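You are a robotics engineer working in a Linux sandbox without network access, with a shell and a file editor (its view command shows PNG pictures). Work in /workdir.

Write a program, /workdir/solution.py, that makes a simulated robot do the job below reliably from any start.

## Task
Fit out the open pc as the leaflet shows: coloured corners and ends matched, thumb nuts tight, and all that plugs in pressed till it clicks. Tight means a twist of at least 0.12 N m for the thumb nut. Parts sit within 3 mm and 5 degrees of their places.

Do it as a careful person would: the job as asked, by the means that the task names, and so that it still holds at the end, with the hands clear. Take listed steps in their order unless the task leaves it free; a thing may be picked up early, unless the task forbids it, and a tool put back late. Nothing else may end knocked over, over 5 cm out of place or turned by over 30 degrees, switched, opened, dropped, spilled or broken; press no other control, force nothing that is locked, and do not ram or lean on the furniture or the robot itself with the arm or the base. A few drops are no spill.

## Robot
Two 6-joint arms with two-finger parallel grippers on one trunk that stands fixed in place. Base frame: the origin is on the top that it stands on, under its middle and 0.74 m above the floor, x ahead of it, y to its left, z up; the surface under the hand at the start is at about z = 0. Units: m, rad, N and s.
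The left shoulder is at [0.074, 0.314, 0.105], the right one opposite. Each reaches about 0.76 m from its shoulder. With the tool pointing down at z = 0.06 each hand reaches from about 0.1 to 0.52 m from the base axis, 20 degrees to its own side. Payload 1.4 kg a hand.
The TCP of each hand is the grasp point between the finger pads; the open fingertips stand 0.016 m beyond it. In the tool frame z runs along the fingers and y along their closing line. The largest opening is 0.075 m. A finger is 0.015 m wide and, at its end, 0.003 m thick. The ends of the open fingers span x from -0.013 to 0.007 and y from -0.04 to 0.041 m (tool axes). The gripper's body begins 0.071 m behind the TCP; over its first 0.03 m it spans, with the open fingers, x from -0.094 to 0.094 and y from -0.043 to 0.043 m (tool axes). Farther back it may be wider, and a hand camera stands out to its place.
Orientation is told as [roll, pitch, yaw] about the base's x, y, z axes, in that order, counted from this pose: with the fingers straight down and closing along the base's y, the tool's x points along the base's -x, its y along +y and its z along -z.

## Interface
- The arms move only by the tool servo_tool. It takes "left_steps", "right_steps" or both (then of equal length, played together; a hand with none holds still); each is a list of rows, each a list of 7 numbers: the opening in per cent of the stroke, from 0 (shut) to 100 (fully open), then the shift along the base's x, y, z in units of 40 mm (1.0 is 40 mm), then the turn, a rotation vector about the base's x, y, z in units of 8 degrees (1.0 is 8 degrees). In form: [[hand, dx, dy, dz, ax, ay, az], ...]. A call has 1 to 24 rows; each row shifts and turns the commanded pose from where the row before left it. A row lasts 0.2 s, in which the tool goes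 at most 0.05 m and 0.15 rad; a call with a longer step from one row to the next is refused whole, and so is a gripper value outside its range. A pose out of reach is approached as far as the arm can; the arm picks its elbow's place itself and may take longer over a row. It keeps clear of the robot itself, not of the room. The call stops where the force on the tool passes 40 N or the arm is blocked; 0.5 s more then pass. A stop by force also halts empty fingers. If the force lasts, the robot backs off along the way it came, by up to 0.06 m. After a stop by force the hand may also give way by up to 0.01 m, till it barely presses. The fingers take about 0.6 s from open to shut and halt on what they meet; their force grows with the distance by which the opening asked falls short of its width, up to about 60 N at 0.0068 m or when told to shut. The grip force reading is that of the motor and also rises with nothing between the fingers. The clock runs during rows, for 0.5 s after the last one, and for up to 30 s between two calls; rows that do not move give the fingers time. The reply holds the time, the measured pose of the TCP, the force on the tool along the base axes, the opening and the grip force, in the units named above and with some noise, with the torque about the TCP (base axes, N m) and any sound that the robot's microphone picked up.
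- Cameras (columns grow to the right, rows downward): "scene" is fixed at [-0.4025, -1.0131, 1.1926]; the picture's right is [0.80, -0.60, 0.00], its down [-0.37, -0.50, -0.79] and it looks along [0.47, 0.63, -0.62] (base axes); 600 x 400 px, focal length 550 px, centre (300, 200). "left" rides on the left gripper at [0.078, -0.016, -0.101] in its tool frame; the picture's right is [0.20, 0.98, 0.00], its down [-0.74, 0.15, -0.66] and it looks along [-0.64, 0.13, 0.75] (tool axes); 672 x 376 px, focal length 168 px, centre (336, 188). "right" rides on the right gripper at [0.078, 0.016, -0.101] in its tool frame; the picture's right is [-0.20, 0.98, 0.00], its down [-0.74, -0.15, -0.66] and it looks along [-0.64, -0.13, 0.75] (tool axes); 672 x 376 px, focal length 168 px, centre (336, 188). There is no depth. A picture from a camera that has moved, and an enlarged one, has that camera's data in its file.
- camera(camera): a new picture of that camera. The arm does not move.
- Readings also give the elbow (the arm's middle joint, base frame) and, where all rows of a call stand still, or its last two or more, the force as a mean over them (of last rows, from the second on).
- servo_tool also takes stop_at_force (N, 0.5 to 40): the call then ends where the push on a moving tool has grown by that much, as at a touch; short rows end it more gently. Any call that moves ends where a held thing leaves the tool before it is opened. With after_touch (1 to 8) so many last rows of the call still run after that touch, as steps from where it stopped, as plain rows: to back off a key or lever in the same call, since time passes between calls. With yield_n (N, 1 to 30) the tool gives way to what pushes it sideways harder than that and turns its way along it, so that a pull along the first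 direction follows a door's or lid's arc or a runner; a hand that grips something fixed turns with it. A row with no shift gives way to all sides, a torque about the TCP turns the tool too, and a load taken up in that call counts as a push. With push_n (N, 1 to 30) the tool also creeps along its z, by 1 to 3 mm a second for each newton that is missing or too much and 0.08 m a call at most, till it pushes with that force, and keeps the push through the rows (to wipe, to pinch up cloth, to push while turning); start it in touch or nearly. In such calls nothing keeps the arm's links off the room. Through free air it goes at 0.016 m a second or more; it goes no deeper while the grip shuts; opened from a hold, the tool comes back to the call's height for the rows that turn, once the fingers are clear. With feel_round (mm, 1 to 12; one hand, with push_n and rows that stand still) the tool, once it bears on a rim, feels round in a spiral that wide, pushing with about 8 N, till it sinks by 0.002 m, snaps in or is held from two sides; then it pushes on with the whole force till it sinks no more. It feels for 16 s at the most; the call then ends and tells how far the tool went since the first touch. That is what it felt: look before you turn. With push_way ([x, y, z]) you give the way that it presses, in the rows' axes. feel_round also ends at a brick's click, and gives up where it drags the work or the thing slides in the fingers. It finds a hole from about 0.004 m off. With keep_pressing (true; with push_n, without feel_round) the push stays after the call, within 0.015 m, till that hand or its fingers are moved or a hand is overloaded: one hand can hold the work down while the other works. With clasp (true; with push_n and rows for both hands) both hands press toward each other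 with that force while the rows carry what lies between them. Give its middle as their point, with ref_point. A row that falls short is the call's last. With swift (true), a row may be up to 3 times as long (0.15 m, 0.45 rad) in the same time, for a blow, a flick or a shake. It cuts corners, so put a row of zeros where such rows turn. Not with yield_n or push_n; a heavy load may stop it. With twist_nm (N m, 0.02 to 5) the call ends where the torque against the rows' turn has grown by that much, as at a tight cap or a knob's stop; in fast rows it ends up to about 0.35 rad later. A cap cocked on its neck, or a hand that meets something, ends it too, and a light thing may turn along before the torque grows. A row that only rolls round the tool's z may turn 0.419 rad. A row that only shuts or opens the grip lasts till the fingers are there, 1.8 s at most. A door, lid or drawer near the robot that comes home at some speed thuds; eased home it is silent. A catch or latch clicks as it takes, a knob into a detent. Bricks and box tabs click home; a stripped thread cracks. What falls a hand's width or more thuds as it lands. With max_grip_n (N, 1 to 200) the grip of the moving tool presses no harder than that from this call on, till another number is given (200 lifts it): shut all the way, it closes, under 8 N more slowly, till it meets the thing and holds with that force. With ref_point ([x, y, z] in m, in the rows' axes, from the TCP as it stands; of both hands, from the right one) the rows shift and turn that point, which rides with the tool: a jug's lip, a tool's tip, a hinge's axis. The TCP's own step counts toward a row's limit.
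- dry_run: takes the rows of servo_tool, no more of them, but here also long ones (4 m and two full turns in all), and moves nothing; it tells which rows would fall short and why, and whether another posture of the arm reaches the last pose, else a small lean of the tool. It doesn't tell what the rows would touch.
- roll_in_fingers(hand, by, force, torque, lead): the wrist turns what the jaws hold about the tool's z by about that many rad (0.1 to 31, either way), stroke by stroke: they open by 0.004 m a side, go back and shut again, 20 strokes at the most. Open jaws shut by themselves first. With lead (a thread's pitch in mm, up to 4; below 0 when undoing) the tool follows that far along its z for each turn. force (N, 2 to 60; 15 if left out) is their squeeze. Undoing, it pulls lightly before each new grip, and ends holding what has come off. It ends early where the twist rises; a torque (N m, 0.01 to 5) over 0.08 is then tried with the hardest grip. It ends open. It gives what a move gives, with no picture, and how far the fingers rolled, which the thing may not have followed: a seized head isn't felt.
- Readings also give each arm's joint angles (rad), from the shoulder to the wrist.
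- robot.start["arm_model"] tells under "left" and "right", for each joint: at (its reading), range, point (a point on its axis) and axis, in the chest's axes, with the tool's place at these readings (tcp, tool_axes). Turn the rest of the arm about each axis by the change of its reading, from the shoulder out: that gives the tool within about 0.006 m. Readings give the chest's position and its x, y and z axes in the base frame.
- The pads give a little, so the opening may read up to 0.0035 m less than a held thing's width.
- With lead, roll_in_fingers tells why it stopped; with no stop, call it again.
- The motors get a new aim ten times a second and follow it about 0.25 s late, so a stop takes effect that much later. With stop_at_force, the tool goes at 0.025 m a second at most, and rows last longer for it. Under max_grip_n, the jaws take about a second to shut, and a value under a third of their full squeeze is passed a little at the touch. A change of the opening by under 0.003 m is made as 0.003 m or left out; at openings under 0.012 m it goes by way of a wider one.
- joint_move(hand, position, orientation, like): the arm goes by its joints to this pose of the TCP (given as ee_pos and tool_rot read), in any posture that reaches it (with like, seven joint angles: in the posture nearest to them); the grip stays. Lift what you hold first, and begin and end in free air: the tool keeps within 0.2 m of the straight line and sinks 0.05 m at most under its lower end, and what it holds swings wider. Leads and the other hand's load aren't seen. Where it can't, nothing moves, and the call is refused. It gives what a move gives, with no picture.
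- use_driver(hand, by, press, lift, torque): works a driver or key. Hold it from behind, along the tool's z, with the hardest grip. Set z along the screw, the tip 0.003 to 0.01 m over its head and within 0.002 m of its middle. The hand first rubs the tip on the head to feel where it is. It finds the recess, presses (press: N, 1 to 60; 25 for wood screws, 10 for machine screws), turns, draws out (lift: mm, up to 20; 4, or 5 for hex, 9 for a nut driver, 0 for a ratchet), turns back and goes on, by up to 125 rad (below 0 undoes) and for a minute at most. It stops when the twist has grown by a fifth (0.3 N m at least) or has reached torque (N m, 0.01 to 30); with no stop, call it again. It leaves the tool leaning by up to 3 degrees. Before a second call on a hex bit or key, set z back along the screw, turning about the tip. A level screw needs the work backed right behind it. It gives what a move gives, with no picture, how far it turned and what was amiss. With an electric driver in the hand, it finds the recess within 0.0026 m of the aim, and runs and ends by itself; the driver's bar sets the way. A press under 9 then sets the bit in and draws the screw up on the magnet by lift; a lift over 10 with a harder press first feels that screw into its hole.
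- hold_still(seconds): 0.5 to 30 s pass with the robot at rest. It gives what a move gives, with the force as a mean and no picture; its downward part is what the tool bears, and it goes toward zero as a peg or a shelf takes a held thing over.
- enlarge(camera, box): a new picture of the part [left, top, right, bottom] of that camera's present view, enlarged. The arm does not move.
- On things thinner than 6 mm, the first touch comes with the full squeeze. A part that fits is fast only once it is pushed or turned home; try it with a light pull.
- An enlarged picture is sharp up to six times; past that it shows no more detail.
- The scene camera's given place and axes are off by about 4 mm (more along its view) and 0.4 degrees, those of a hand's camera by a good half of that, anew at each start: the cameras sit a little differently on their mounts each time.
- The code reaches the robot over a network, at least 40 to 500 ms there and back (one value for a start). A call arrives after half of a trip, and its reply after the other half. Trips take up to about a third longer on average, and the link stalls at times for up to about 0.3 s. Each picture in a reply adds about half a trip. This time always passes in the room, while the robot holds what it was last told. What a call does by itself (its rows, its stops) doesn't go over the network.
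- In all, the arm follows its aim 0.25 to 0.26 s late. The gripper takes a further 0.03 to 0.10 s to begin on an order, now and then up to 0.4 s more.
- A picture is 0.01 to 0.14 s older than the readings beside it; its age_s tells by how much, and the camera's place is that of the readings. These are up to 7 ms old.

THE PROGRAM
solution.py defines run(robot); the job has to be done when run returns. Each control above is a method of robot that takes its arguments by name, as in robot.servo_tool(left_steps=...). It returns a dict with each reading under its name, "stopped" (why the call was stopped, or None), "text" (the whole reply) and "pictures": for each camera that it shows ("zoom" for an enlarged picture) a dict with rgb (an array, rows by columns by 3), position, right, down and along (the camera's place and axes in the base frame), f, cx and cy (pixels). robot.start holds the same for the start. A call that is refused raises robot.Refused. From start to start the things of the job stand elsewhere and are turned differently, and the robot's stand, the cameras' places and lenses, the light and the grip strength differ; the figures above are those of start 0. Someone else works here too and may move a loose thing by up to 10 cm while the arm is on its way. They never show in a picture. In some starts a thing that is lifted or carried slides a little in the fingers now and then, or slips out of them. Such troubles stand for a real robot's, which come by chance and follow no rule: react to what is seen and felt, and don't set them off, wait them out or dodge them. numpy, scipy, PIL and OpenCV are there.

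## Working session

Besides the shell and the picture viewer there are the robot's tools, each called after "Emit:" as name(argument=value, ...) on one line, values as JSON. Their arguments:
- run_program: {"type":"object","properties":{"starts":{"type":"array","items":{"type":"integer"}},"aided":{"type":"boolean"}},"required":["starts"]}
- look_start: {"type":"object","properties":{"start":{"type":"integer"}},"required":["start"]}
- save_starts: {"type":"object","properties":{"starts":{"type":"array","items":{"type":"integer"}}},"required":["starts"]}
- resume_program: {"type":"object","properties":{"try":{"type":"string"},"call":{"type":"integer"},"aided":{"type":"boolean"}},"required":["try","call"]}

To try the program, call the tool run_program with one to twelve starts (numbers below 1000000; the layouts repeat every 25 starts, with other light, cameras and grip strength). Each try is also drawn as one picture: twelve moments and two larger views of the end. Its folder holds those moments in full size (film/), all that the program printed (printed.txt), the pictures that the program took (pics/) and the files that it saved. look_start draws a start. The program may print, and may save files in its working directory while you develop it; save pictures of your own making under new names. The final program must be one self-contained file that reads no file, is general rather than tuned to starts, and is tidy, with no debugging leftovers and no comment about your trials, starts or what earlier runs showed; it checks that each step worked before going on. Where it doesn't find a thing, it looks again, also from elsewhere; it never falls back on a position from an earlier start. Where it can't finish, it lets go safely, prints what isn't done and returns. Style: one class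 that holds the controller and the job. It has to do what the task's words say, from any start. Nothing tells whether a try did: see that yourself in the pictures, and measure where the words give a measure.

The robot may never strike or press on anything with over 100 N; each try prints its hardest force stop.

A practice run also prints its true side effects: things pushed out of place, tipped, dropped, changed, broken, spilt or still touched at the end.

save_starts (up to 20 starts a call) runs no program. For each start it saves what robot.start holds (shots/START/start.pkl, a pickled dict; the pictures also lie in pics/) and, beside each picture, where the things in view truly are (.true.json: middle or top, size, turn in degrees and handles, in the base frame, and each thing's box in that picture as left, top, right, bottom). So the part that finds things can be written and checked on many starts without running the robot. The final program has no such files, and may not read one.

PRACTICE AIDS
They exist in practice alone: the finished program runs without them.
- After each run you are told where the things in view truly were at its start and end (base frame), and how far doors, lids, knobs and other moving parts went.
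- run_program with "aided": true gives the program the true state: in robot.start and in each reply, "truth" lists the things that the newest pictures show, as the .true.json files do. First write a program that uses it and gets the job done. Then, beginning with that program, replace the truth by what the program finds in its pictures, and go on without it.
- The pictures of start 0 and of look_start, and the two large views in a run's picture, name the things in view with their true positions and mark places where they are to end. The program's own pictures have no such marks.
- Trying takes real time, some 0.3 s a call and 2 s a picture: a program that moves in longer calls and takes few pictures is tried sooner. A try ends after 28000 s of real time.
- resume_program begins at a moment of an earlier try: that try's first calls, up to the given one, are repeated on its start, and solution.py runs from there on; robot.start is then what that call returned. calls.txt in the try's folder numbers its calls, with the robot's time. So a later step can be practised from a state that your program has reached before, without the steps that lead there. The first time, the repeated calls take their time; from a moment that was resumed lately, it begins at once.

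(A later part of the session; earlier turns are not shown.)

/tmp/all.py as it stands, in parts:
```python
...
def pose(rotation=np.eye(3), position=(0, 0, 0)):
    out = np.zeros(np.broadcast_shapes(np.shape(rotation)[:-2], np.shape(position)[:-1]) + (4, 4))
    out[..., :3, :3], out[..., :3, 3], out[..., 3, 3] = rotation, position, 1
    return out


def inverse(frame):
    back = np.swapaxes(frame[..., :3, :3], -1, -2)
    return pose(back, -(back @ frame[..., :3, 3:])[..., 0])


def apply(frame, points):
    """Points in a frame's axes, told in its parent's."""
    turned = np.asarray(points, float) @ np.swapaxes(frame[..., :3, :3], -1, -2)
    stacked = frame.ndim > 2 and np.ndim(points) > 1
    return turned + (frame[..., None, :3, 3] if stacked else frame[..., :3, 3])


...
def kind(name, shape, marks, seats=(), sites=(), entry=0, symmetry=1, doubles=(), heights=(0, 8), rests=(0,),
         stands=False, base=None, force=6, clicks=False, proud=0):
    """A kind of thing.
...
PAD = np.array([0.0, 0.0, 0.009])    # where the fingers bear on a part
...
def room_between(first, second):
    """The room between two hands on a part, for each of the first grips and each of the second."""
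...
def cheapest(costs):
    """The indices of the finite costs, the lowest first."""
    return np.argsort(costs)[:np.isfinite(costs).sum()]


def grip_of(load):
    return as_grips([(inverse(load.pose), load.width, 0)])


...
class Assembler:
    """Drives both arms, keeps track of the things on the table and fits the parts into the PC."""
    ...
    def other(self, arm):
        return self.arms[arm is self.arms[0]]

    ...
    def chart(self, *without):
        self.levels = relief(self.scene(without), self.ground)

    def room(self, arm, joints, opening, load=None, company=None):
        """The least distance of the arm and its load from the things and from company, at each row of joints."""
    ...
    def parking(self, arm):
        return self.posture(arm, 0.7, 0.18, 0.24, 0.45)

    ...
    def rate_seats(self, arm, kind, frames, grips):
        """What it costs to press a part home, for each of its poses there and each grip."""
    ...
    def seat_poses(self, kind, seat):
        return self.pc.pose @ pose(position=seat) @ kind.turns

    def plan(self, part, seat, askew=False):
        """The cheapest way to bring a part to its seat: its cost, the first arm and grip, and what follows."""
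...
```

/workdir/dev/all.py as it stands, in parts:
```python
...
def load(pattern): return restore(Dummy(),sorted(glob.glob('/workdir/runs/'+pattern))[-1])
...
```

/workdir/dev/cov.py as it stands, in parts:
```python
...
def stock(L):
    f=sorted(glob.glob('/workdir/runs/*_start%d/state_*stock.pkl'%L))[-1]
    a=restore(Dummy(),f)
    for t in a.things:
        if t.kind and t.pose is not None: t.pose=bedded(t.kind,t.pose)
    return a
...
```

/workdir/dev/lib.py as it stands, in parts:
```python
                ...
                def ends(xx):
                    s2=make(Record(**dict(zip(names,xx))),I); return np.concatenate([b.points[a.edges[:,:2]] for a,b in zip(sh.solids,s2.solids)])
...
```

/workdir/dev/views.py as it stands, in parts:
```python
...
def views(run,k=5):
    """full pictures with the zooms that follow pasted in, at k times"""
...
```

```bash
cd /workdir; cat dev/mock.py | head -70; grep -n "def thin_out" -A16 src/*.py
```

```text
# flow test without the simulator: ideal arms, pictures drawn from the models
exec(open('/workdir/dev/all.py').read())
import copy
class Mock:
    class Refused(Exception): pass
    def __init__(s,a):
        s.a=a; s.cmd={x.name:chain(x.side,x.joints).tool for x in a.arms}; s.w={x.name:x.width for x in a.arms}; s.held={x.name:None for x in a.arms}
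        s.world=[Record(shape=t.shape,pose=t.pose.copy(),kind=t.kind,inn=False) for t in [a.pc]+a.things if t.pose is not None]; s.turn=0; s.start=s.reply()
    def tool(s,x): return s.a.links(x,unchain(x.side,s.cmd[x.name])).tool
    def reply(s,**k):
        r=dict(stopped=None,time_s=0,**k)
        for x in s.a.arms:
            T=s.cmd[x.name]; n=x.name
            r.update({n+'_ee_pos':T[:3,3],n+'_tool_rot':Rotation.from_matrix(T[:3,:3]@DOWNWARD).as_euler('xyz'),n+'_joint angles':np.insert(unchain(x.side,T),2,0),n+'_gripper_width':s.w[n],n+'_wrist_force':[0,0,0],n+'_ft_torque':[0,0,0]})
        return r
    def seat(s,t):
        P=s.world[0].pose
        for q in t.kind.seats:
            if length(apply(P,q)-t.pose[:3,3])<.006+t.kind.proud: return aligned(t.kind,P@pose(position=q),t.pose)
    def servo_tool(s,twist_nm=None,**k):
        (key,rows),=k.items(); n=key[:-6]; x=s.a.arms[n=='right']; out={}
        assert 1<=len(rows)<=24
        for r in rows:
            if length(np.array(r[1:4]))*.04>.05 or length(np.array(r[4:]))*8*DEG>.15: raise s.Refused('long row')
        for r in rows:
            T=s.cmd[n]; s.cmd[n]=pose(exp_rot(np.array(r[4:])*8*DEG)@T[:3,:3],T[:3,3]+np.array(r[1:4])*.04); T=s.tool(x); o=r[0]/100*STROKE
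            if o>0: s.w[n]=o; s.held[n]=None
            elif not s.held[n]:
                s.w[n]=0
                for t in s.world[1:]:
                    if t.kind and len(t.kind.seats):
                        p=apply(inverse(T)@t.pose,skin(t.shape.solids,.002)); p=p[(np.abs(p[:,0])<.007)&(np.abs(p[:,2]-.006)<.01)&(np.abs(p[:,1])<.04)]
                        if len(p): s.w[n]=np.ptp(p[:,1])-.001; s.held[n]=(t,inverse(T)@t.pose)
            if s.held[n] and not twist_nm:
                t,F=s.held[n]; t.pose=T@F; q=s.seat(t)
                if q is not None and t.pose[2,3]<q[2,3]+t.kind.proud:
                    d=q[2,3]+t.kind.proud-t.pose[2,3]; t.pose=shifted(t.pose,d*UP); s.held[n]=(t,inverse(T)@t.pose) if 0 else s.held[n]
                    if t.kind.clicks and not t.inn: t.inn=True; out['heard']='snap'
        r=s.reply(**out)
        if twist_nm:
            t=s.held[n][0]; q=s.seat(t); t.pose[2,3]=max(q[2,3],t.pose[2,3]-.001)
            if t.pose[2,3]<=q[2,3]: r['stopped']='the torque grew'
        return r
    def joint_move(s,hand,position,orientation,like): s.cmd[hand]=pose(Rotation.from_euler('xyz',orientation).as_matrix()@DOWNWARD,position); return s.reply()
    def hold_still(s,seconds): return s.reply()
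    def enlarge(s,camera,box):
        x=s.a.arms[camera=='right']; L=x.lens; z=L.size[0]/(box[2]-box[0]); T=s.tool(x); E=T@x.mount; o=s.a.other(x)
        v=Record(f=L.f*z,centre=(L.centre-box[:2])*z,size=L.size); px=pixel_grid(L.size,1).reshape(-1,2)
        scene=[(t.shape,t.pose) for t in s.world]+[(fingers_shape(round(s.w[x.name],4)),T),(hand_shape(o.side,round(s.w[o.name],4)),s.tool(o))]
        h=cast(v,[(sh,inverse(E)@f) for sh,f in scene],px); P=PAINT_TABLE[np.where(h.thing<0,1,np.where(h.paint==0,2,h.paint))]
        b=P[:,0]+.25*(h.normal@E[:3,:3].T)@[.5,.3,.8]; g=b-(P[:,1]+P[:,2])/3
        rgb=np.clip((np.exp(np.c_[g+P[:,1],g,g+P[:,2]])*1.08-.08)*x.white,0,255).reshape(L.size[1],L.size[0],3).astype(np.uint8)
        C=s.cmd[x.name]@x.given_mount
        return dict(pictures=dict(zoom=dict(rgb=rgb,f=v.f,cx=v.centre[0],cy=v.centre[1],position=C[:3,3],along=C[:3,2],down=C[:3,1])))
def mocked(pattern):
    a=load(pattern); m=Mock(a); a.robot=Counter(m); a.note(m.start)
    for x in a.arms: x.aim=m.cmd[x.name]
    os.makedirs('/tmp/mock',exist_ok=True); os.chdir('/tmp/mock'); return a,m
src/d_vision2.py:135:def thin_out(frames, costs, points, count, apart):
src/d_vision2.py-136-    """Indices of the cheapest poses, no two of which put these points in nearly the same places."""
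src/d_vision2.py-137-    left, kept = cheapest(costs)[:1500], []
src/d_vision2.py-138-    ends = apply(frames, points)
src/d_vision2.py-139-    while len(left) and len(kept) < count:
src/d_vision2.py-140-        kept.append(left[0])
src/d_vision2.py-141-        left = left[length(ends[left] - ends[left[0]]).max(1) > apart]
src/d_vision2.py-142-    return np.array(kept, int)
src/d_vision2.py-143-
src/d_vision2.py-144-
src/d_vision2.py-145-def search(views, kind, allowed, random, tries=6000):
src/d_vision2.py-146-    """Poses at which the sketches may show this kind of thing, with their scores, the best first."""
src/d_vision2.py-147-    shape, frames = kind.shape, []
src/d_vision2.py-148-    for paint in kind.marks:
src/d_vision2.py-149-        eyes, ways = hints(views, PAINT_NAMES.index(paint), allowed, random, tries * max(kind.leans, 1) // len(kind.marks))
src/d_vision2.py-150-        own = skin([s for s in shape.solids if PAINT_NAMES[s.paint] == paint], 4 * MM)
src/d_vision2.py-151-        turn = spin(Z, random.uniform(-math.pi, math.pi, len(eyes))) @ random.choice(kind.rests, len(eyes))
```

```bash
cd /workdir; cat > /tmp/t4.py <<'E'
exec(open('/workdir/dev/all.py').read())
import time
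a=load('043_start26/state_*stock.pkl'); k=a.kinds[6]; seat=k.seats[0]
part=[t for t in a.things if t.kind and t.kind.name==k.name][0]
def desc(g): 
    p=apply(g.pose,PAD)*1e3; return 'pad %s z %s y %s w %.0f'%(p,g.pose[:3,2],g.pose[:3,1],g.width*1e3)
om=Assembler.meeting
def meeting(s,giver,held,grip):
    r=om(s,giver,held,grip)
    if V: print('   meet',giver.name,desc(grip),r is not None)
    return r
Assembler.meeting=meeting; V=1
for step in range(4):
    t=time.time(); p=a.plan(part,seat); print('t %.1f'%(time.time()-t))
    if p.then.func.__name__!='hand_over': break
    giver,j,grip=p.then.args; print('hold',desc(p.grip),'->',desc(grip))
    giver.load=None; a.other(giver).load=Record(part=part,pose=inverse(grip.pose),width=grip.width,sure=True,refused=False,found=1)
    for x in a.arms: x.joints=a.parking(x)
E
python3 /tmp/t4.py 2>&1 | cut -c1-220
```

```text
   meet right pad [-19.4   0.   25.2] z [ 0.6  0.  -0.8] y [0. 1. 0.] w 7 True
   meet right pad [-19.1   0.   26.4] z [0.9 0.  0.4] y [ 0. -1.  0.] w 7 True
[118] plan memory module holds [24, 14] ends [8.3 0.4] cost 10.7 right hand_over
t 0.5
hold pad [19.7  0.  25. ] z [-0.3  0.  -1. ] y [ 0. -1.  0.] w 7 -> pad [-19.1   0.   26.4] z [0.9 0.  0.4] y [ 0. -1.  0.] w 7
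   meet left pad [20.  0. 25.] z [ 0.  0. -1.] y [0. 1. 0.] w 7 True
[118] plan memory module holds [1] ends [8.3 0.4] cost 5.7 left hand_over
t 0.1
hold pad [-19.1   0.   26.4] z [0.9 0.  0.4] y [ 0. -1.  0.] w 7 -> pad [20.  0. 25.] z [ 0.  0. -1.] y [0. 1. 0.] w 7
[118] plan memory module holds [1] ends [8.3 0.4] cost 0.8 right insert
t 0.1
```

```bash
cd /workdir; cat >> /tmp/t4.py <<'E'
print('----')
f=open('/workdir/runs/044_start26/views.pk','rb')
while True:
    try: r=pickle.load(f)
    except EOFError: break
    if r['name']=='load' and r['n'] in (29,55,82,105):
        v=r['views'][0]; lp=inverse(v['tool'])@r['frame']; x=a.arms[v['arm']=='right']; a.other(x).load=None
        x.load=Record(part=part,pose=lp,width=0.0066,sure=True,refused=False,found=1)
        print(r['n'],x.name,'hold',desc(grip_of(x.load)[0]))
        p=a.plan(part,seat); print('  ->',desc(p.then.args[2]))
        if r['n']==55:
            a.chart(part); ends=a.rate_seats(a.arms[1],k,a.seat_poses(k,seat),k.grips).min(0); ok=cheapest(ends); room=room_between(grip_of(x.load),k.grips[ok])[0]
            print(len(ok)); 
            for i in np.argsort(-room)[:8]: print('   room %.1f end %.1f'%(room[i]*1e3,ends[ok[i]]),desc(k.grips[ok[i]]))
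E
python3 /tmp/t4.py 2>&1 | cut -c1-220 | sed -n '/----/,$p'
```

```text
----
29 right hold pad [20.3  0.1 24.7] z [-0.2  0.  -1. ] y [-0. -1. -0.] w 7
   meet right pad [-47.    0.   26.1] z [1.  0.  0.1] y [0. 1. 0.] w 7 True
[118] plan memory module holds [1] ends [8.3 0.4] cost 9.9 right hand_over
  -> pad [-47.    0.   26.1] z [1.  0.  0.1] y [0. 1. 0.] w 7
55 left hold pad [-16.7   0.1  22.9] z [ 1.  -0.   0.2] y [0. 1. 0.] w 7
   meet left pad [20.  0. 25.] z [ 0.  0. -1.] y [0. 1. 0.] w 7 False
   meet left pad [48.  0. 25.] z [ 0.  0. -1.] y [0. 1. 0.] w 7 False
   meet left pad [48.3  0.  25. ] z [ 0.3  0.  -1. ] y [0. 1. 0.] w 7 False
   meet left pad [19.   0.  25.7] z [-1.   0.  -0.3] y [ 0. -1.  0.] w 7 True
   meet left pad [19.7  0.  25. ] z [-0.3  0.  -1. ] y [ 0. -1.  0.] w 7 False
   meet left pad [19.5  0.  26.9] z [-0.5  0.   0.9] y [0. 1. 0.] w 7 False
   meet left pad [20.  0. 25.] z [ 0.  0. -1.] y [0. 1. 0.] w 7 False
   meet left pad [19.   0.  25.7] z [-1.   0.  -0.3] y [0. 1. 0.] w 7 True
[118] plan memory module holds [1] ends [8.3 0.4] cost 15.2 left hand_over
  -> pad [19.   0.  25.7] z [-1.   0.  -0.3] y [0. 1. 0.] w 7
43
   room 12.0 end 0.8 pad [20.  0. 25.] z [ 0.  0. -1.] y [0. 1. 0.] w 7
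   room 12.0 end 1.0 pad [19.9  0.  25. ] z [-0.1  0.  -1. ] y [0. 1. 0.] w 7
   room 12.0 end 4.2 pad [48.1  0.  25. ] z [ 0.1  0.  -1. ] y [0. 1. 0.] w 7
   room 12.0 end 4.2 pad [48.  0. 25.] z [ 0.  0. -1.] y [0. 1. 0.] w 7
   room 12.0 end 5.0 pad [47.9  0.  25. ] z [-0.1  0.  -1. ] y [0. 1. 0.] w 7
   room 11.2 end 4.4 pad [48.3  0.  25. ] z [ 0.3  0.  -1. ] y [0. 1. 0.] w 7
   room 6.0 end 0.9 pad [20.1  0.  25. ] z [ 0.1  0.  -1. ] y [0. 1. 0.] w 7
   room 2.0 end 0.4 pad [ 0.  0. 25.] z [ 0.  0. -1.] y [0. 1. 0.] w 7
82 right hold pad [18.5  0.1 26.9] z [-0.8  0.   0.6] y [-0.  1. -0.] w 7
   meet right pad [-19.4   0.   25.2] z [ 0.6  0.  -0.8] y [0. 1. 0.] w 7 True
   meet right pad [-19.1   0.   26.4] z [0.9 0.  0.4] y [0. 1. 0.] w 7 True
[118] plan memory module holds [1] ends [8.3 0.4] cost 10.0 right hand_over
  -> pad [-19.1   0.   26.4] z [0.9 0.  0.4] y [0. 1. 0.] w 7
105 left hold pad [-46.6   0.2  25.8] z [ 1.  -0.   0.3] y [0. 1. 0.] w 7
   meet left pad [ 0.  0. 25.] z [ 0.  0. -1.] y [0. 1. 0.] w 7 False
   meet left pad [20.  0. 25.] z [ 0.  0. -1.] y [0. 1. 0.] w 7 False
   meet left pad [-20.   0.  25.] z [ 0.  0. -1.] y [0. 1. 0.] w 7 False
   meet left pad [20.3  0.  25. ] z [ 0.3  0.  -1. ] y [0. 1. 0.] w 7 False
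   meet left pad [-20.3   0.   25. ] z [-0.3  0.  -1. ] y [0. 1. 0.] w 7 False
   meet left pad [48.  0. 25.] z [ 0.  0. -1.] y [0. 1. 0.] w 7 False
   meet left pad [48.3  0.  25. ] z [ 0.3  0.  -1. ] y [0. 1. 0.] w 7 False
   meet left pad [19.1  0.  25.5] z [-0.9  0.  -0.5] y [ 0. -1.  0.] w 7 True
   meet left pad [19.9  0.  25. ] z [-0.1  0.  -1. ] y [ 0. -1.  0.] w 7 False
   meet left pad [ 0.1  0.  25. ] z [ 0.1  0.  -1. ] y [0. 1. 0.] w 7 False
   meet left pad [19.6  0.  25.1] z [-0.4  0.  -0.9] y [ 0. -1.  0.] w 7 False
   meet left pad [20.1  0.  25. ] z [ 0.1  0.  -1. ] y [0. 1. 0.] w 7 False
   meet left pad [19.4  0.  26.8] z [-0.6  0.   0.8] y [0. 1. 0.] w 7 False
   meet left pad [19.   0.  25.7] z [-1.   0.  -0.3] y [0. 1. 0.] w 7 False
   meet left pad [19.4  0.  25.2] z [-0.6  0.  -0.8] y [ 0. -1.  0.] w 7 True
[118] plan memory module holds [1] ends [8.3 0.4] cost 15.2 left hand_over
  -> pad [19.4  0.  25.2] z [-0.6  0.  -0.8] y [ 0. -1.  0.] w 7
```

```bash
cd /workdir; ls; wc -l src/*.py
```

```text
__pycache__
dev
exp
mk.sh
pics
runs
shots
solution.py
src
src_c10
src_c11
src_c6
src_c7
src_c8
src_c9
start0
survey.py
survey2.py
   103 src/a_head.py
    96 src/b_solids.py
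   233 src/c_models.py
   240 src/d_vision.py
   361 src/d_vision2.py
   237 src/e_arm.py
    55 src/f_map.py
    51 src/f_plan.py
   318 src/g_robot.py
   147 src/h_calib.py
   155 src/i_find.py
   230 src/j_plan.py
    91 src/k_work.py
   201 src/l_look.py
   309 src/m_hand.py
   109 src/n_job.py
  2936 total
```

```bash
cd /workdir; cat src/m_hand.py
```

```text
    # ------------------------------------------------------------ handling the parts

    def grasp(self, arm, part, grip):
        """Shuts the fingers and checks that the part is between them."""
        opening = arm.opening
        for _ in range(3):
            self.grip(arm, 0)
            if arm.width < grip.width:
                break
        trace('closed width %.1f for %.1f' % (arm.width / MM, grip.width / MM), level=1 if abs(arm.width - grip.width + MM) > MM else 2)  #dbg
        widest = max(grip.width, grip.opening - 2 * SLACK) + (4.5 * MM if grip.width > 0.02 else 2.5 * MM)
        if self.other(arm).load:
            widest = grip.width + 1.5 * MM
        if not max(grip.width - 5.5 * MM, 0.6 * MM if grip.width > THIN else -MM) < arm.width < widest:
            self.grip(arm, opening)
            self.miss(part, "was missed by the fingers")
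        arm.load = Record(part=part, pose=inverse(grip.pose), width=grip.width, sure=False, refused=False, found=0)

    def miss(self, part, why):
        """Gives up a try at a part; after two of them it is looked for anew."""
        part.misses += 1
        if part.misses > 1 and not any(arm.load for arm in self.arms):
            self.lose(part, why, doubted=True)
        raise Trouble(f"the {part.kind.name} {why}")

    def release(self, arm):
        load, arm.load = arm.load, None
        load.part.pose = self.tool(arm) @ load.pose
        self.grip(arm, max(load.width, arm.width) + 2 * SLACK)

    def way_in(self, arm, part, tool):
        """The shift back from a grip on a part along which the open hand comes to it most freely."""
        upward = unit(UP - tool[:3, Y] * tool[Z, Y])
        ways = unit(np.array([upward, upward - tool[:3, Z], -tool[:3, Z]]))
        shifts = ways[:, None] * np.linspace(0.25, 1, 7)[:, None] * HOVER
        tools = shifted(tool, shifts.reshape(-1, 3))
        joints = self.solve(arm, tools)
        room = np.minimum(self.room(arm, joints, arm.opening),
                          room_to_hand(apply(inverse(tools) @ part.pose, part.kind.skin), arm.opening).min(1))
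        reached = np.minimum.accumulate(self.reach(arm, joints).reshape(3, -1) > 0.015, 1)
        worth = np.minimum(np.minimum.accumulate(room.reshape(3, -1), 1), 3.5 * MM) + 0.1 * shifts[..., Z]
        return shifts.reshape(-1, 3)[np.where(reached, worth, -1).argmax()]

    def take(self, arm, part, grip):
        """Picks a part up, unless a close look shows it to lie otherwise."""
        self.chart()
        self.park(self.other(arm))
        self.grip(arm, grip.opening)
        self.chart(part)
        back = self.way_in(arm, part, part.pose @ grip.approach)
        self.chart()
        self.go_near(arm, shifted(part.pose @ grip.approach, back))
        lay = self.inspect(arm, part)
        if lay is None:
            return
        self.chart(part)
        tool = lay @ grip.approach
        self.steer(arm, shifted(tool, 0.75 * back), 1.5 * MM)
        tips = apply(part.pose @ grip.approach, fingertips(arm.opening))
        low = apply(part.pose, part.kind.skin)[:, Z].max() < tips[:, Z].min() + 0.014
        beyond = 4 * MM * (low and room_over(self.levels, tips, 9).min() < 4 * MM)
        if self.creep(arm, shifted(tool, -beyond * unit(back)), 8 * MM) > 3.5 * MM + beyond:
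            self.miss(part, "could not be got at")
        if beyond:
            self.relax(arm)
        self.grasp(arm, part, grip)
        self.withdraw(arm, HOVER * UP, 3)
        if arm.width > grip.width + 1.5 * MM:
            arm.load.pose = inverse(grip.approach)
        self.check_load(arm)
        if grip.width <= THIN:
            view = self.look_over(arm, part.shape, lay, 0.02)
            if fit([view], part.shape, lay, doubt(1, 2), self.scene()).found > arm.load.found:
                self.creep(arm, tool, 8 * MM)
                self.release(arm)
                self.miss(part, "did not come up")
        part.misses = 0

    def shove(self, arm, part, tool, shift):
        """Sets the shut fingertips down in this pose and slides a part along with them, unless it lies otherwise."""
        self.chart()
        self.park(self.other(arm))
        self.grip(arm, 0)
        before = part.pose
        self.go_near(arm, shifted(tool, 0.5 * HOVER * UP))
        lay = self.inspect(arm, part)
        if lay is None:
            return
        tool = shifted(tool, apply(lay, part.shape.middle) - apply(before, part.shape.middle))
        if self.creep(arm, shifted(tool, -7 * MM * UP), 5 * MM) > 11 * MM:
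            self.miss(part, "could not be got at")
        start = self.tool(arm)
        joints = self.solve(arm, shifted(start, np.linspace(0, 1, 9)[:, None] * shift))
        leads = FRICTION / STIFFNESS * np.tanh(np.gradient(joints, axis=0) / 0.003)
        leads += deflection(arm.side, joints, 2 * unit(shift) - 4 * UP)
        try:
            self.glide(arm, joints + leads, 0.15)
        finally:
            trace('shoved', (self.tool(arm) - start)[:3, 3] / MM, 'of', shift / MM, 'F', arm.force)  #dbg
            part.pose = shifted(part.pose, (self.tool(arm) - start)[:3, 3] * [1, 1, 0])
        self.relax(arm)
        self.withdraw(arm, 1.5 * HOVER * UP, 3)
        self.inspect(arm, part)

    def set_down(self, arm, frame):
        """Stands the held part on the table."""
        self.chart()
        self.park(self.other(arm))
        self.go_near(arm, shifted(frame @ inverse(arm.load.pose), 0.5 * HOVER * UP))
        self.check_load(arm)
        if self.creep(arm, shifted(frame @ inverse(arm.load.pose), -4 * MM * UP), 5 * MM) > 11 * MM:
            raise Trouble(f"something lies where the {arm.load.part.kind.name} was to be set down")
        self.relax(arm)
        self.release(arm)
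        self.withdraw(arm, HOVER * UP)

    def put_down(self, arm):
        """Lays the held part on the table, on a side of its own if the grip allows."""
        load, part = arm.load, arm.load.part
        self.chart()
        part.kind = tumbled(part.kind)
        hanging = spin(Y, np.array([-30, 0, 30]) * DEG) @ DOWNWARD @ load.pose[:3, :3]
        turns = spin(Z, np.arange(8)[:, None] * 45 * DEG) @ np.r_[part.kind.rests, hanging]
        points = apply(pose(turns.reshape(-1, 3, 3)), part.shape.skin)
        feet = np.c_[points.mean(1)[:, :2], points[..., Z].min(1)]
        spots = self.free_spots(length(part.shape.high - part.shape.low) / 2, 5, least=-1)
        frames = pose(turns.reshape(-1, 3, 3), spots[:, None] - feet).reshape(-1, 4, 4)
        shaky = 10 * (np.arange(turns.shape[1]) >= len(part.kind.rests)) + 60 * np.ptp(points[:turns.shape[1], :, Z], axis=1)
        costs = self.rate_picks(arm, part.kind, frames, grip_of(load)).reshape(-1, len(shaky)) + shaky
        if np.isinf(costs.min()):
            raise Trouble(f"there is no place to put the {part.kind.name} down")
        self.set_down(arm, frames[costs.argmin()])

    def hand_over(self, giver, joints, grip):
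        """Passes the held part to the other hand."""
        taker, part = self.other(giver), giver.load.part
        self.chart()
        self.park(taker)
        self.grip(taker, grip.opening)
        self.go_near(giver, self.links(giver, joints).tool)
        before = giver.load.pose
        self.fit_load(giver, self.load_views(giver), [])
        if length(apply(giver.load.pose @ grip.pose, PAD) - apply(before @ grip.pose, PAD)) > 6 * MM:
            return
        frame = self.feel_load(giver)
        offer = joined(part.shape, [(fingers_shape(round(giver.width, 4)), inverse(giver.load.pose))])
        points = np.r_[part.shape.skin, apply(inverse(giver.load.pose), [[0, 0, -0.02], [0, 0, TIP]])]
        self.go_near(taker, frame @ grip.pose @ BACK)
        for back in (0.6, 0):
            self.feel_load(giver)
            view = self.look_at(taker, apply(frame, points), 0.02)
            del view.own[1]
            spread = about(pose(position=-part.shape.middle), doubt(0.6, 3 if back else 1.5))
            seen = home_in([view], offer, frame, spread, [], self.random, 0.3)
            trace('offer found %.2f' % seen.found, steps(frame, seen.pose))  #dbg
            shot([view], offer, seen.pose, [], 'offer')  #dbg
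            frame = seen.pose if seen.found > 0.2 else frame
            if self.creep(taker, frame @ grip.pose @ pose(position=[0, 0, -back * HOVER]), 8 * MM) > 3 * MM:
                raise Trouble(f"the {taker.name} hand could not get at the {part.kind.name}")
        self.grasp(taker, part, grip)
        self.release(giver)
        self.withdraw(giver, -HOVER * self.tool(giver)[:3, Z])
        self.glide(giver, self.route(giver, self.parking(giver)) or [giver.joints])
        self.check_load(taker)

    def insert(self, arm, seat):
        """Brings the held part over its seat and fits it, unless a look shows that its grip won't do."""
        load, part, kind = arm.load, arm.load.part, arm.load.part.kind
        self.chart()
        if load.refused:
            return self.show_load(arm)
        self.park(self.other(arm))
        costs = lambda: self.rate_seats(arm, kind, self.seat_poses(kind, seat), grip_of(load))[:, 0]
        turn = costs().argmin()
        place = pose(position=seat) @ kind.turns[turn]
        self.go_near(arm, holding(load, self.pc.pose @ place, kind.entry + 0.012))
        hands = self.post_witness(arm, part.shape, shifted(self.pc.pose @ place, kind.entry * UP))
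        seen = self.sight_seat(hands, place)
        if not load.sure:
            return self.show_load(arm)
        if np.isinf(costs()[turn]):
            return
        self.steer(arm, holding(load, seen, kind.entry + 0.007), 1.5 * MM)
        clicks = self.clicks
        seen = self.push_home(hands, place)
        self.release(arm)
        part.pose = self.pc.pose @ place @ inverse(seen) @ part.pose
        self.withdraw(arm, 0.7 * HOVER * UP, 3)
        if kind.clicks and self.clicks <= clicks:
            self.lose(part, "came out again")
        height = 0 if kind.clicks else self.check_seated(hands, part, place)
        part.seat, part.pose = seat, shifted(self.pc.pose @ place, (height if kind.proud else 0) * UP)

    def push_home(self, hands, place):
        """Feels the held part into its place and presses it; gives the place as the hand's readings have it."""
        arm, clicks = hands[0], self.clicks
        load, kind = arm.load, arm.load.part.kind
        seen, pecks, strays = self.sight_seat(hands, place), list(PECKS), 0
        aim = lambda: shifted(seen, seen[:3, :2] @ pecks[0])
        height = lambda: apply(inverse(seen) @ self.tool(arm) @ load.pose, load.part.shape.foot)[:, Z].max()
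        deep = kind.entry > 0.01
        while pecks:
            self.steer(arm, holding(load, aim(), kind.entry + 0.003), 0.5 * MM, [1, 1, 0.25])
            self.creep(arm, holding(load, aim(), -3 * MM), 3 * MM)
            trace('touch', steps(seen, self.tool(arm) @ load.pose), 'F', arm.force, 'click' if self.clicks > clicks else '')  #dbg
            if deep and not kind.round and 0.5 * kind.entry < height() < kind.entry + 2.5 * MM:
                self.stir(arm)
                self.creep(arm, holding(load, aim(), -3 * MM), 3 * MM)
                trace('stirred', steps(seen, self.tool(arm) @ load.pose), 'F', arm.force, 'click' if self.clicks > clicks else '')  #dbg
            if self.clicks > clicks:
                self.relax(arm)
                return seen
            seen = self.sight_seat(hands, place)
            if load.found < 0.2 and not kind.clicks:
                raise Trouble(f"the {kind.name} has shifted in the fingers")
            rise, miss = height(), (aim() - self.tool(arm) @ load.pose)[:3, 3] * [1, 1, 0]
            aside = length((seen - self.tool(arm) @ load.pose)[:2, 3])
            trace('  seen', steps(seen, self.tool(arm) @ load.pose), 'height %.1f' % (rise / MM), 'peck', pecks[0] / MM)  #dbg
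            on_aim = length(miss) < (0.8 + 0.25 * strays) * MM
            shallow = not deep and rise < kind.entry + 2.5 * MM and (kind.clicks or strays or len(pecks) < len(PECKS))
            entered = (kind.proud - 3 * MM < rise < 0.65 * kind.entry + 0.2 * kind.proud
                       and aside < (2.5 if kind.round else 3.5) * MM)
            if entered or (on_aim and shallow):
                self.press(arm, kind.force, 3 * miss / max(length(miss), 0.8 * MM), clicks)
                if self.clicks > clicks or not kind.clicks:
                    return seen
                on_aim = True
            else:
                self.relax(arm)
            pecks, strays = (pecks[1:], 0) if on_aim or strays > 2 else (pecks, strays + 1)
            self.withdraw(arm, (kind.entry + 4 * MM - min(rise, kind.entry)) * UP, 2)
            if on_aim:
                seen = self.sight_seat(hands, place)
        load.refused = True
        raise Trouble(f"the {kind.name} does not go home")

    # ------------------------------------------------------------ the thumb nuts

    def plan_strokes(self, nut):
        """The arm that can turn a nut farthest in one grip, and the tool's poses on that stroke in the nut's axes."""
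        self.chart(nut)
        turns = pose(spin(Z, np.arange(0, -360, -10) * DEG), [0, 0, 0.0295])
        best = Record(worth=0)
        for arm, tilt in itertools.product(self.arms, range(0, 41, 8)):
            grips = turns @ pose(spin(Y, -tilt * DEG) @ DOWNWARD) @ pose(position=[0, 0, -TIP])
            costs = self.rate(arm, self.pc.pose @ pose(position=nut.seat) @ grips, np.full(36, 0.016), np.full(36, 0.033), 0.02)
            order = np.roll(np.arange(36), -costs.argmax())
            run = max(np.split(order, np.nonzero(np.isinf(costs[order]))[0]), key=len)[1:]
            run = run[max(len(run) - 18, 0) // 2:][:18]
            worth = (len(run) - 1) * (1 - tilt / 55) - costs[run].mean() if len(run) > 3 else 0
            if worth > best.worth:
                best = Record(worth=worth, arm=arm, grips=grips[run])
        if best.worth == 0:
            raise Trouble("no way was found to turn the thumb nut")
        trace('strokes', best.arm.name, 'tilt %.0f' % (math.acos(-best.grips[0][Z, Z]) / DEG), 'run', len(best.grips))  #dbg
        return best.arm, best.grips

    def stroke(self, arm, tools, twist):
        """Grips a nut, turns it through these poses and goes back open; gives the angle and whether the twist stopped it."""
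        start, joints = self.tool(arm), self.solve(arm, tools)
        if length((tools[0] - start)[:3, 3] * [1, 1, 0.7]) > 2.5 * MM:
            self.steer(arm, tools[0], 1.5 * MM, [1, 1, 0.6])
        leads = np.linspace(1, 1.5, len(joints))[:, None] * deflection(arm.side, joints, -2.5 * UP)
        leads[-1] = 0
        arm.opening = 0
        reply = self.send(arm, np.r_[[arm.aim], self.paced(arm, (joints + leads)[1:])], twist_nm=twist)
        tight, width, end = "torque" in str(reply["halt"]), arm.width, self.tool(arm)
        reached = length(gap(tools, end)[:, :3]).argmin()
        trace('stroke %.0f' % (length(gap(start, end)[:3]) / DEG), 'w %.1f tq' % (width / MM), arm.torque[2] * 1e3, 'F', arm.force, (start - tools[0])[:3, 3] / MM, (end - tools[reached])[:3, 3] / MM, 'tight' if tight else reply['halt'] or '', level=1.5)  #dbg
        if not tight:
            self.unhindered(arm, reply)
        if abs(width - 0.0155) > 3 * MM:
            raise Trouble("the fingers missed the thumb nut")
        arm.opening = 0.033
        back = self.solve(arm, shifted(tools[reached::-1], np.minimum(np.arange(reached, -1, -1), 2)[:, None] * MM * UP))
        self.unhindered(arm, self.send(arm, np.r_[[arm.aim], self.paced(arm, back + arm.trim)], 1))
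        if reached > 2:
            self.learn(arm, tools[0])
        return length(gap(start, end)[:3]), tight

    def tighten(self, nut):
        """Screws a nut down on its stud; tells whether it is tight."""
        arm, grips = self.plan_strokes(nut)
        place = pose(position=nut.seat)
        left = max(gap(self.pc.pose @ place, nut.pose)[5], 0)
        self.chart()
        self.park(self.other(arm))
        self.grip(arm, 0.033)
        self.go_near(arm, shifted(self.pc.pose @ place @ grips[0], (left + 0.018) * UP))
        seen = self.as_read(self.seat_views([arm], nut, place)[0], place)
        tools = lambda: shifted(seen, max(left, 0) * UP) @ grips
        stops = 0
        try:
            if self.creep(arm, tools()[0], 8 * MM) > 4 * MM:
                raise Trouble("the fingers met something over the thumb nut")
            while stops < 2 and left > -3 * MM:
                angle, tight = self.stroke(arm, tools(), TIGHT if left > -MM else 0.8 * TIGHT)
                left -= PITCH * max(angle, 0.5) / (2 * math.pi)
                stops = stops + 1 if tight else 0
        finally:
            self.grip(arm, 0.033)
        trace('tightened: left %.1f stops %d' % (left / MM, stops))  #dbg
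        self.withdraw(arm, 0.7 * HOVER * UP)
        nut.pose = shifted(self.pc.pose @ place, max(left, 0) * UP)
        hands = self.post_witness(arm, nut.shape, nut.pose)
        height = self.check_seated(hands, nut, place)
        nut.pose = shifted(self.pc.pose @ place, max(height, 0) * UP)
        return height < 1.8 * MM and stops == 2
```

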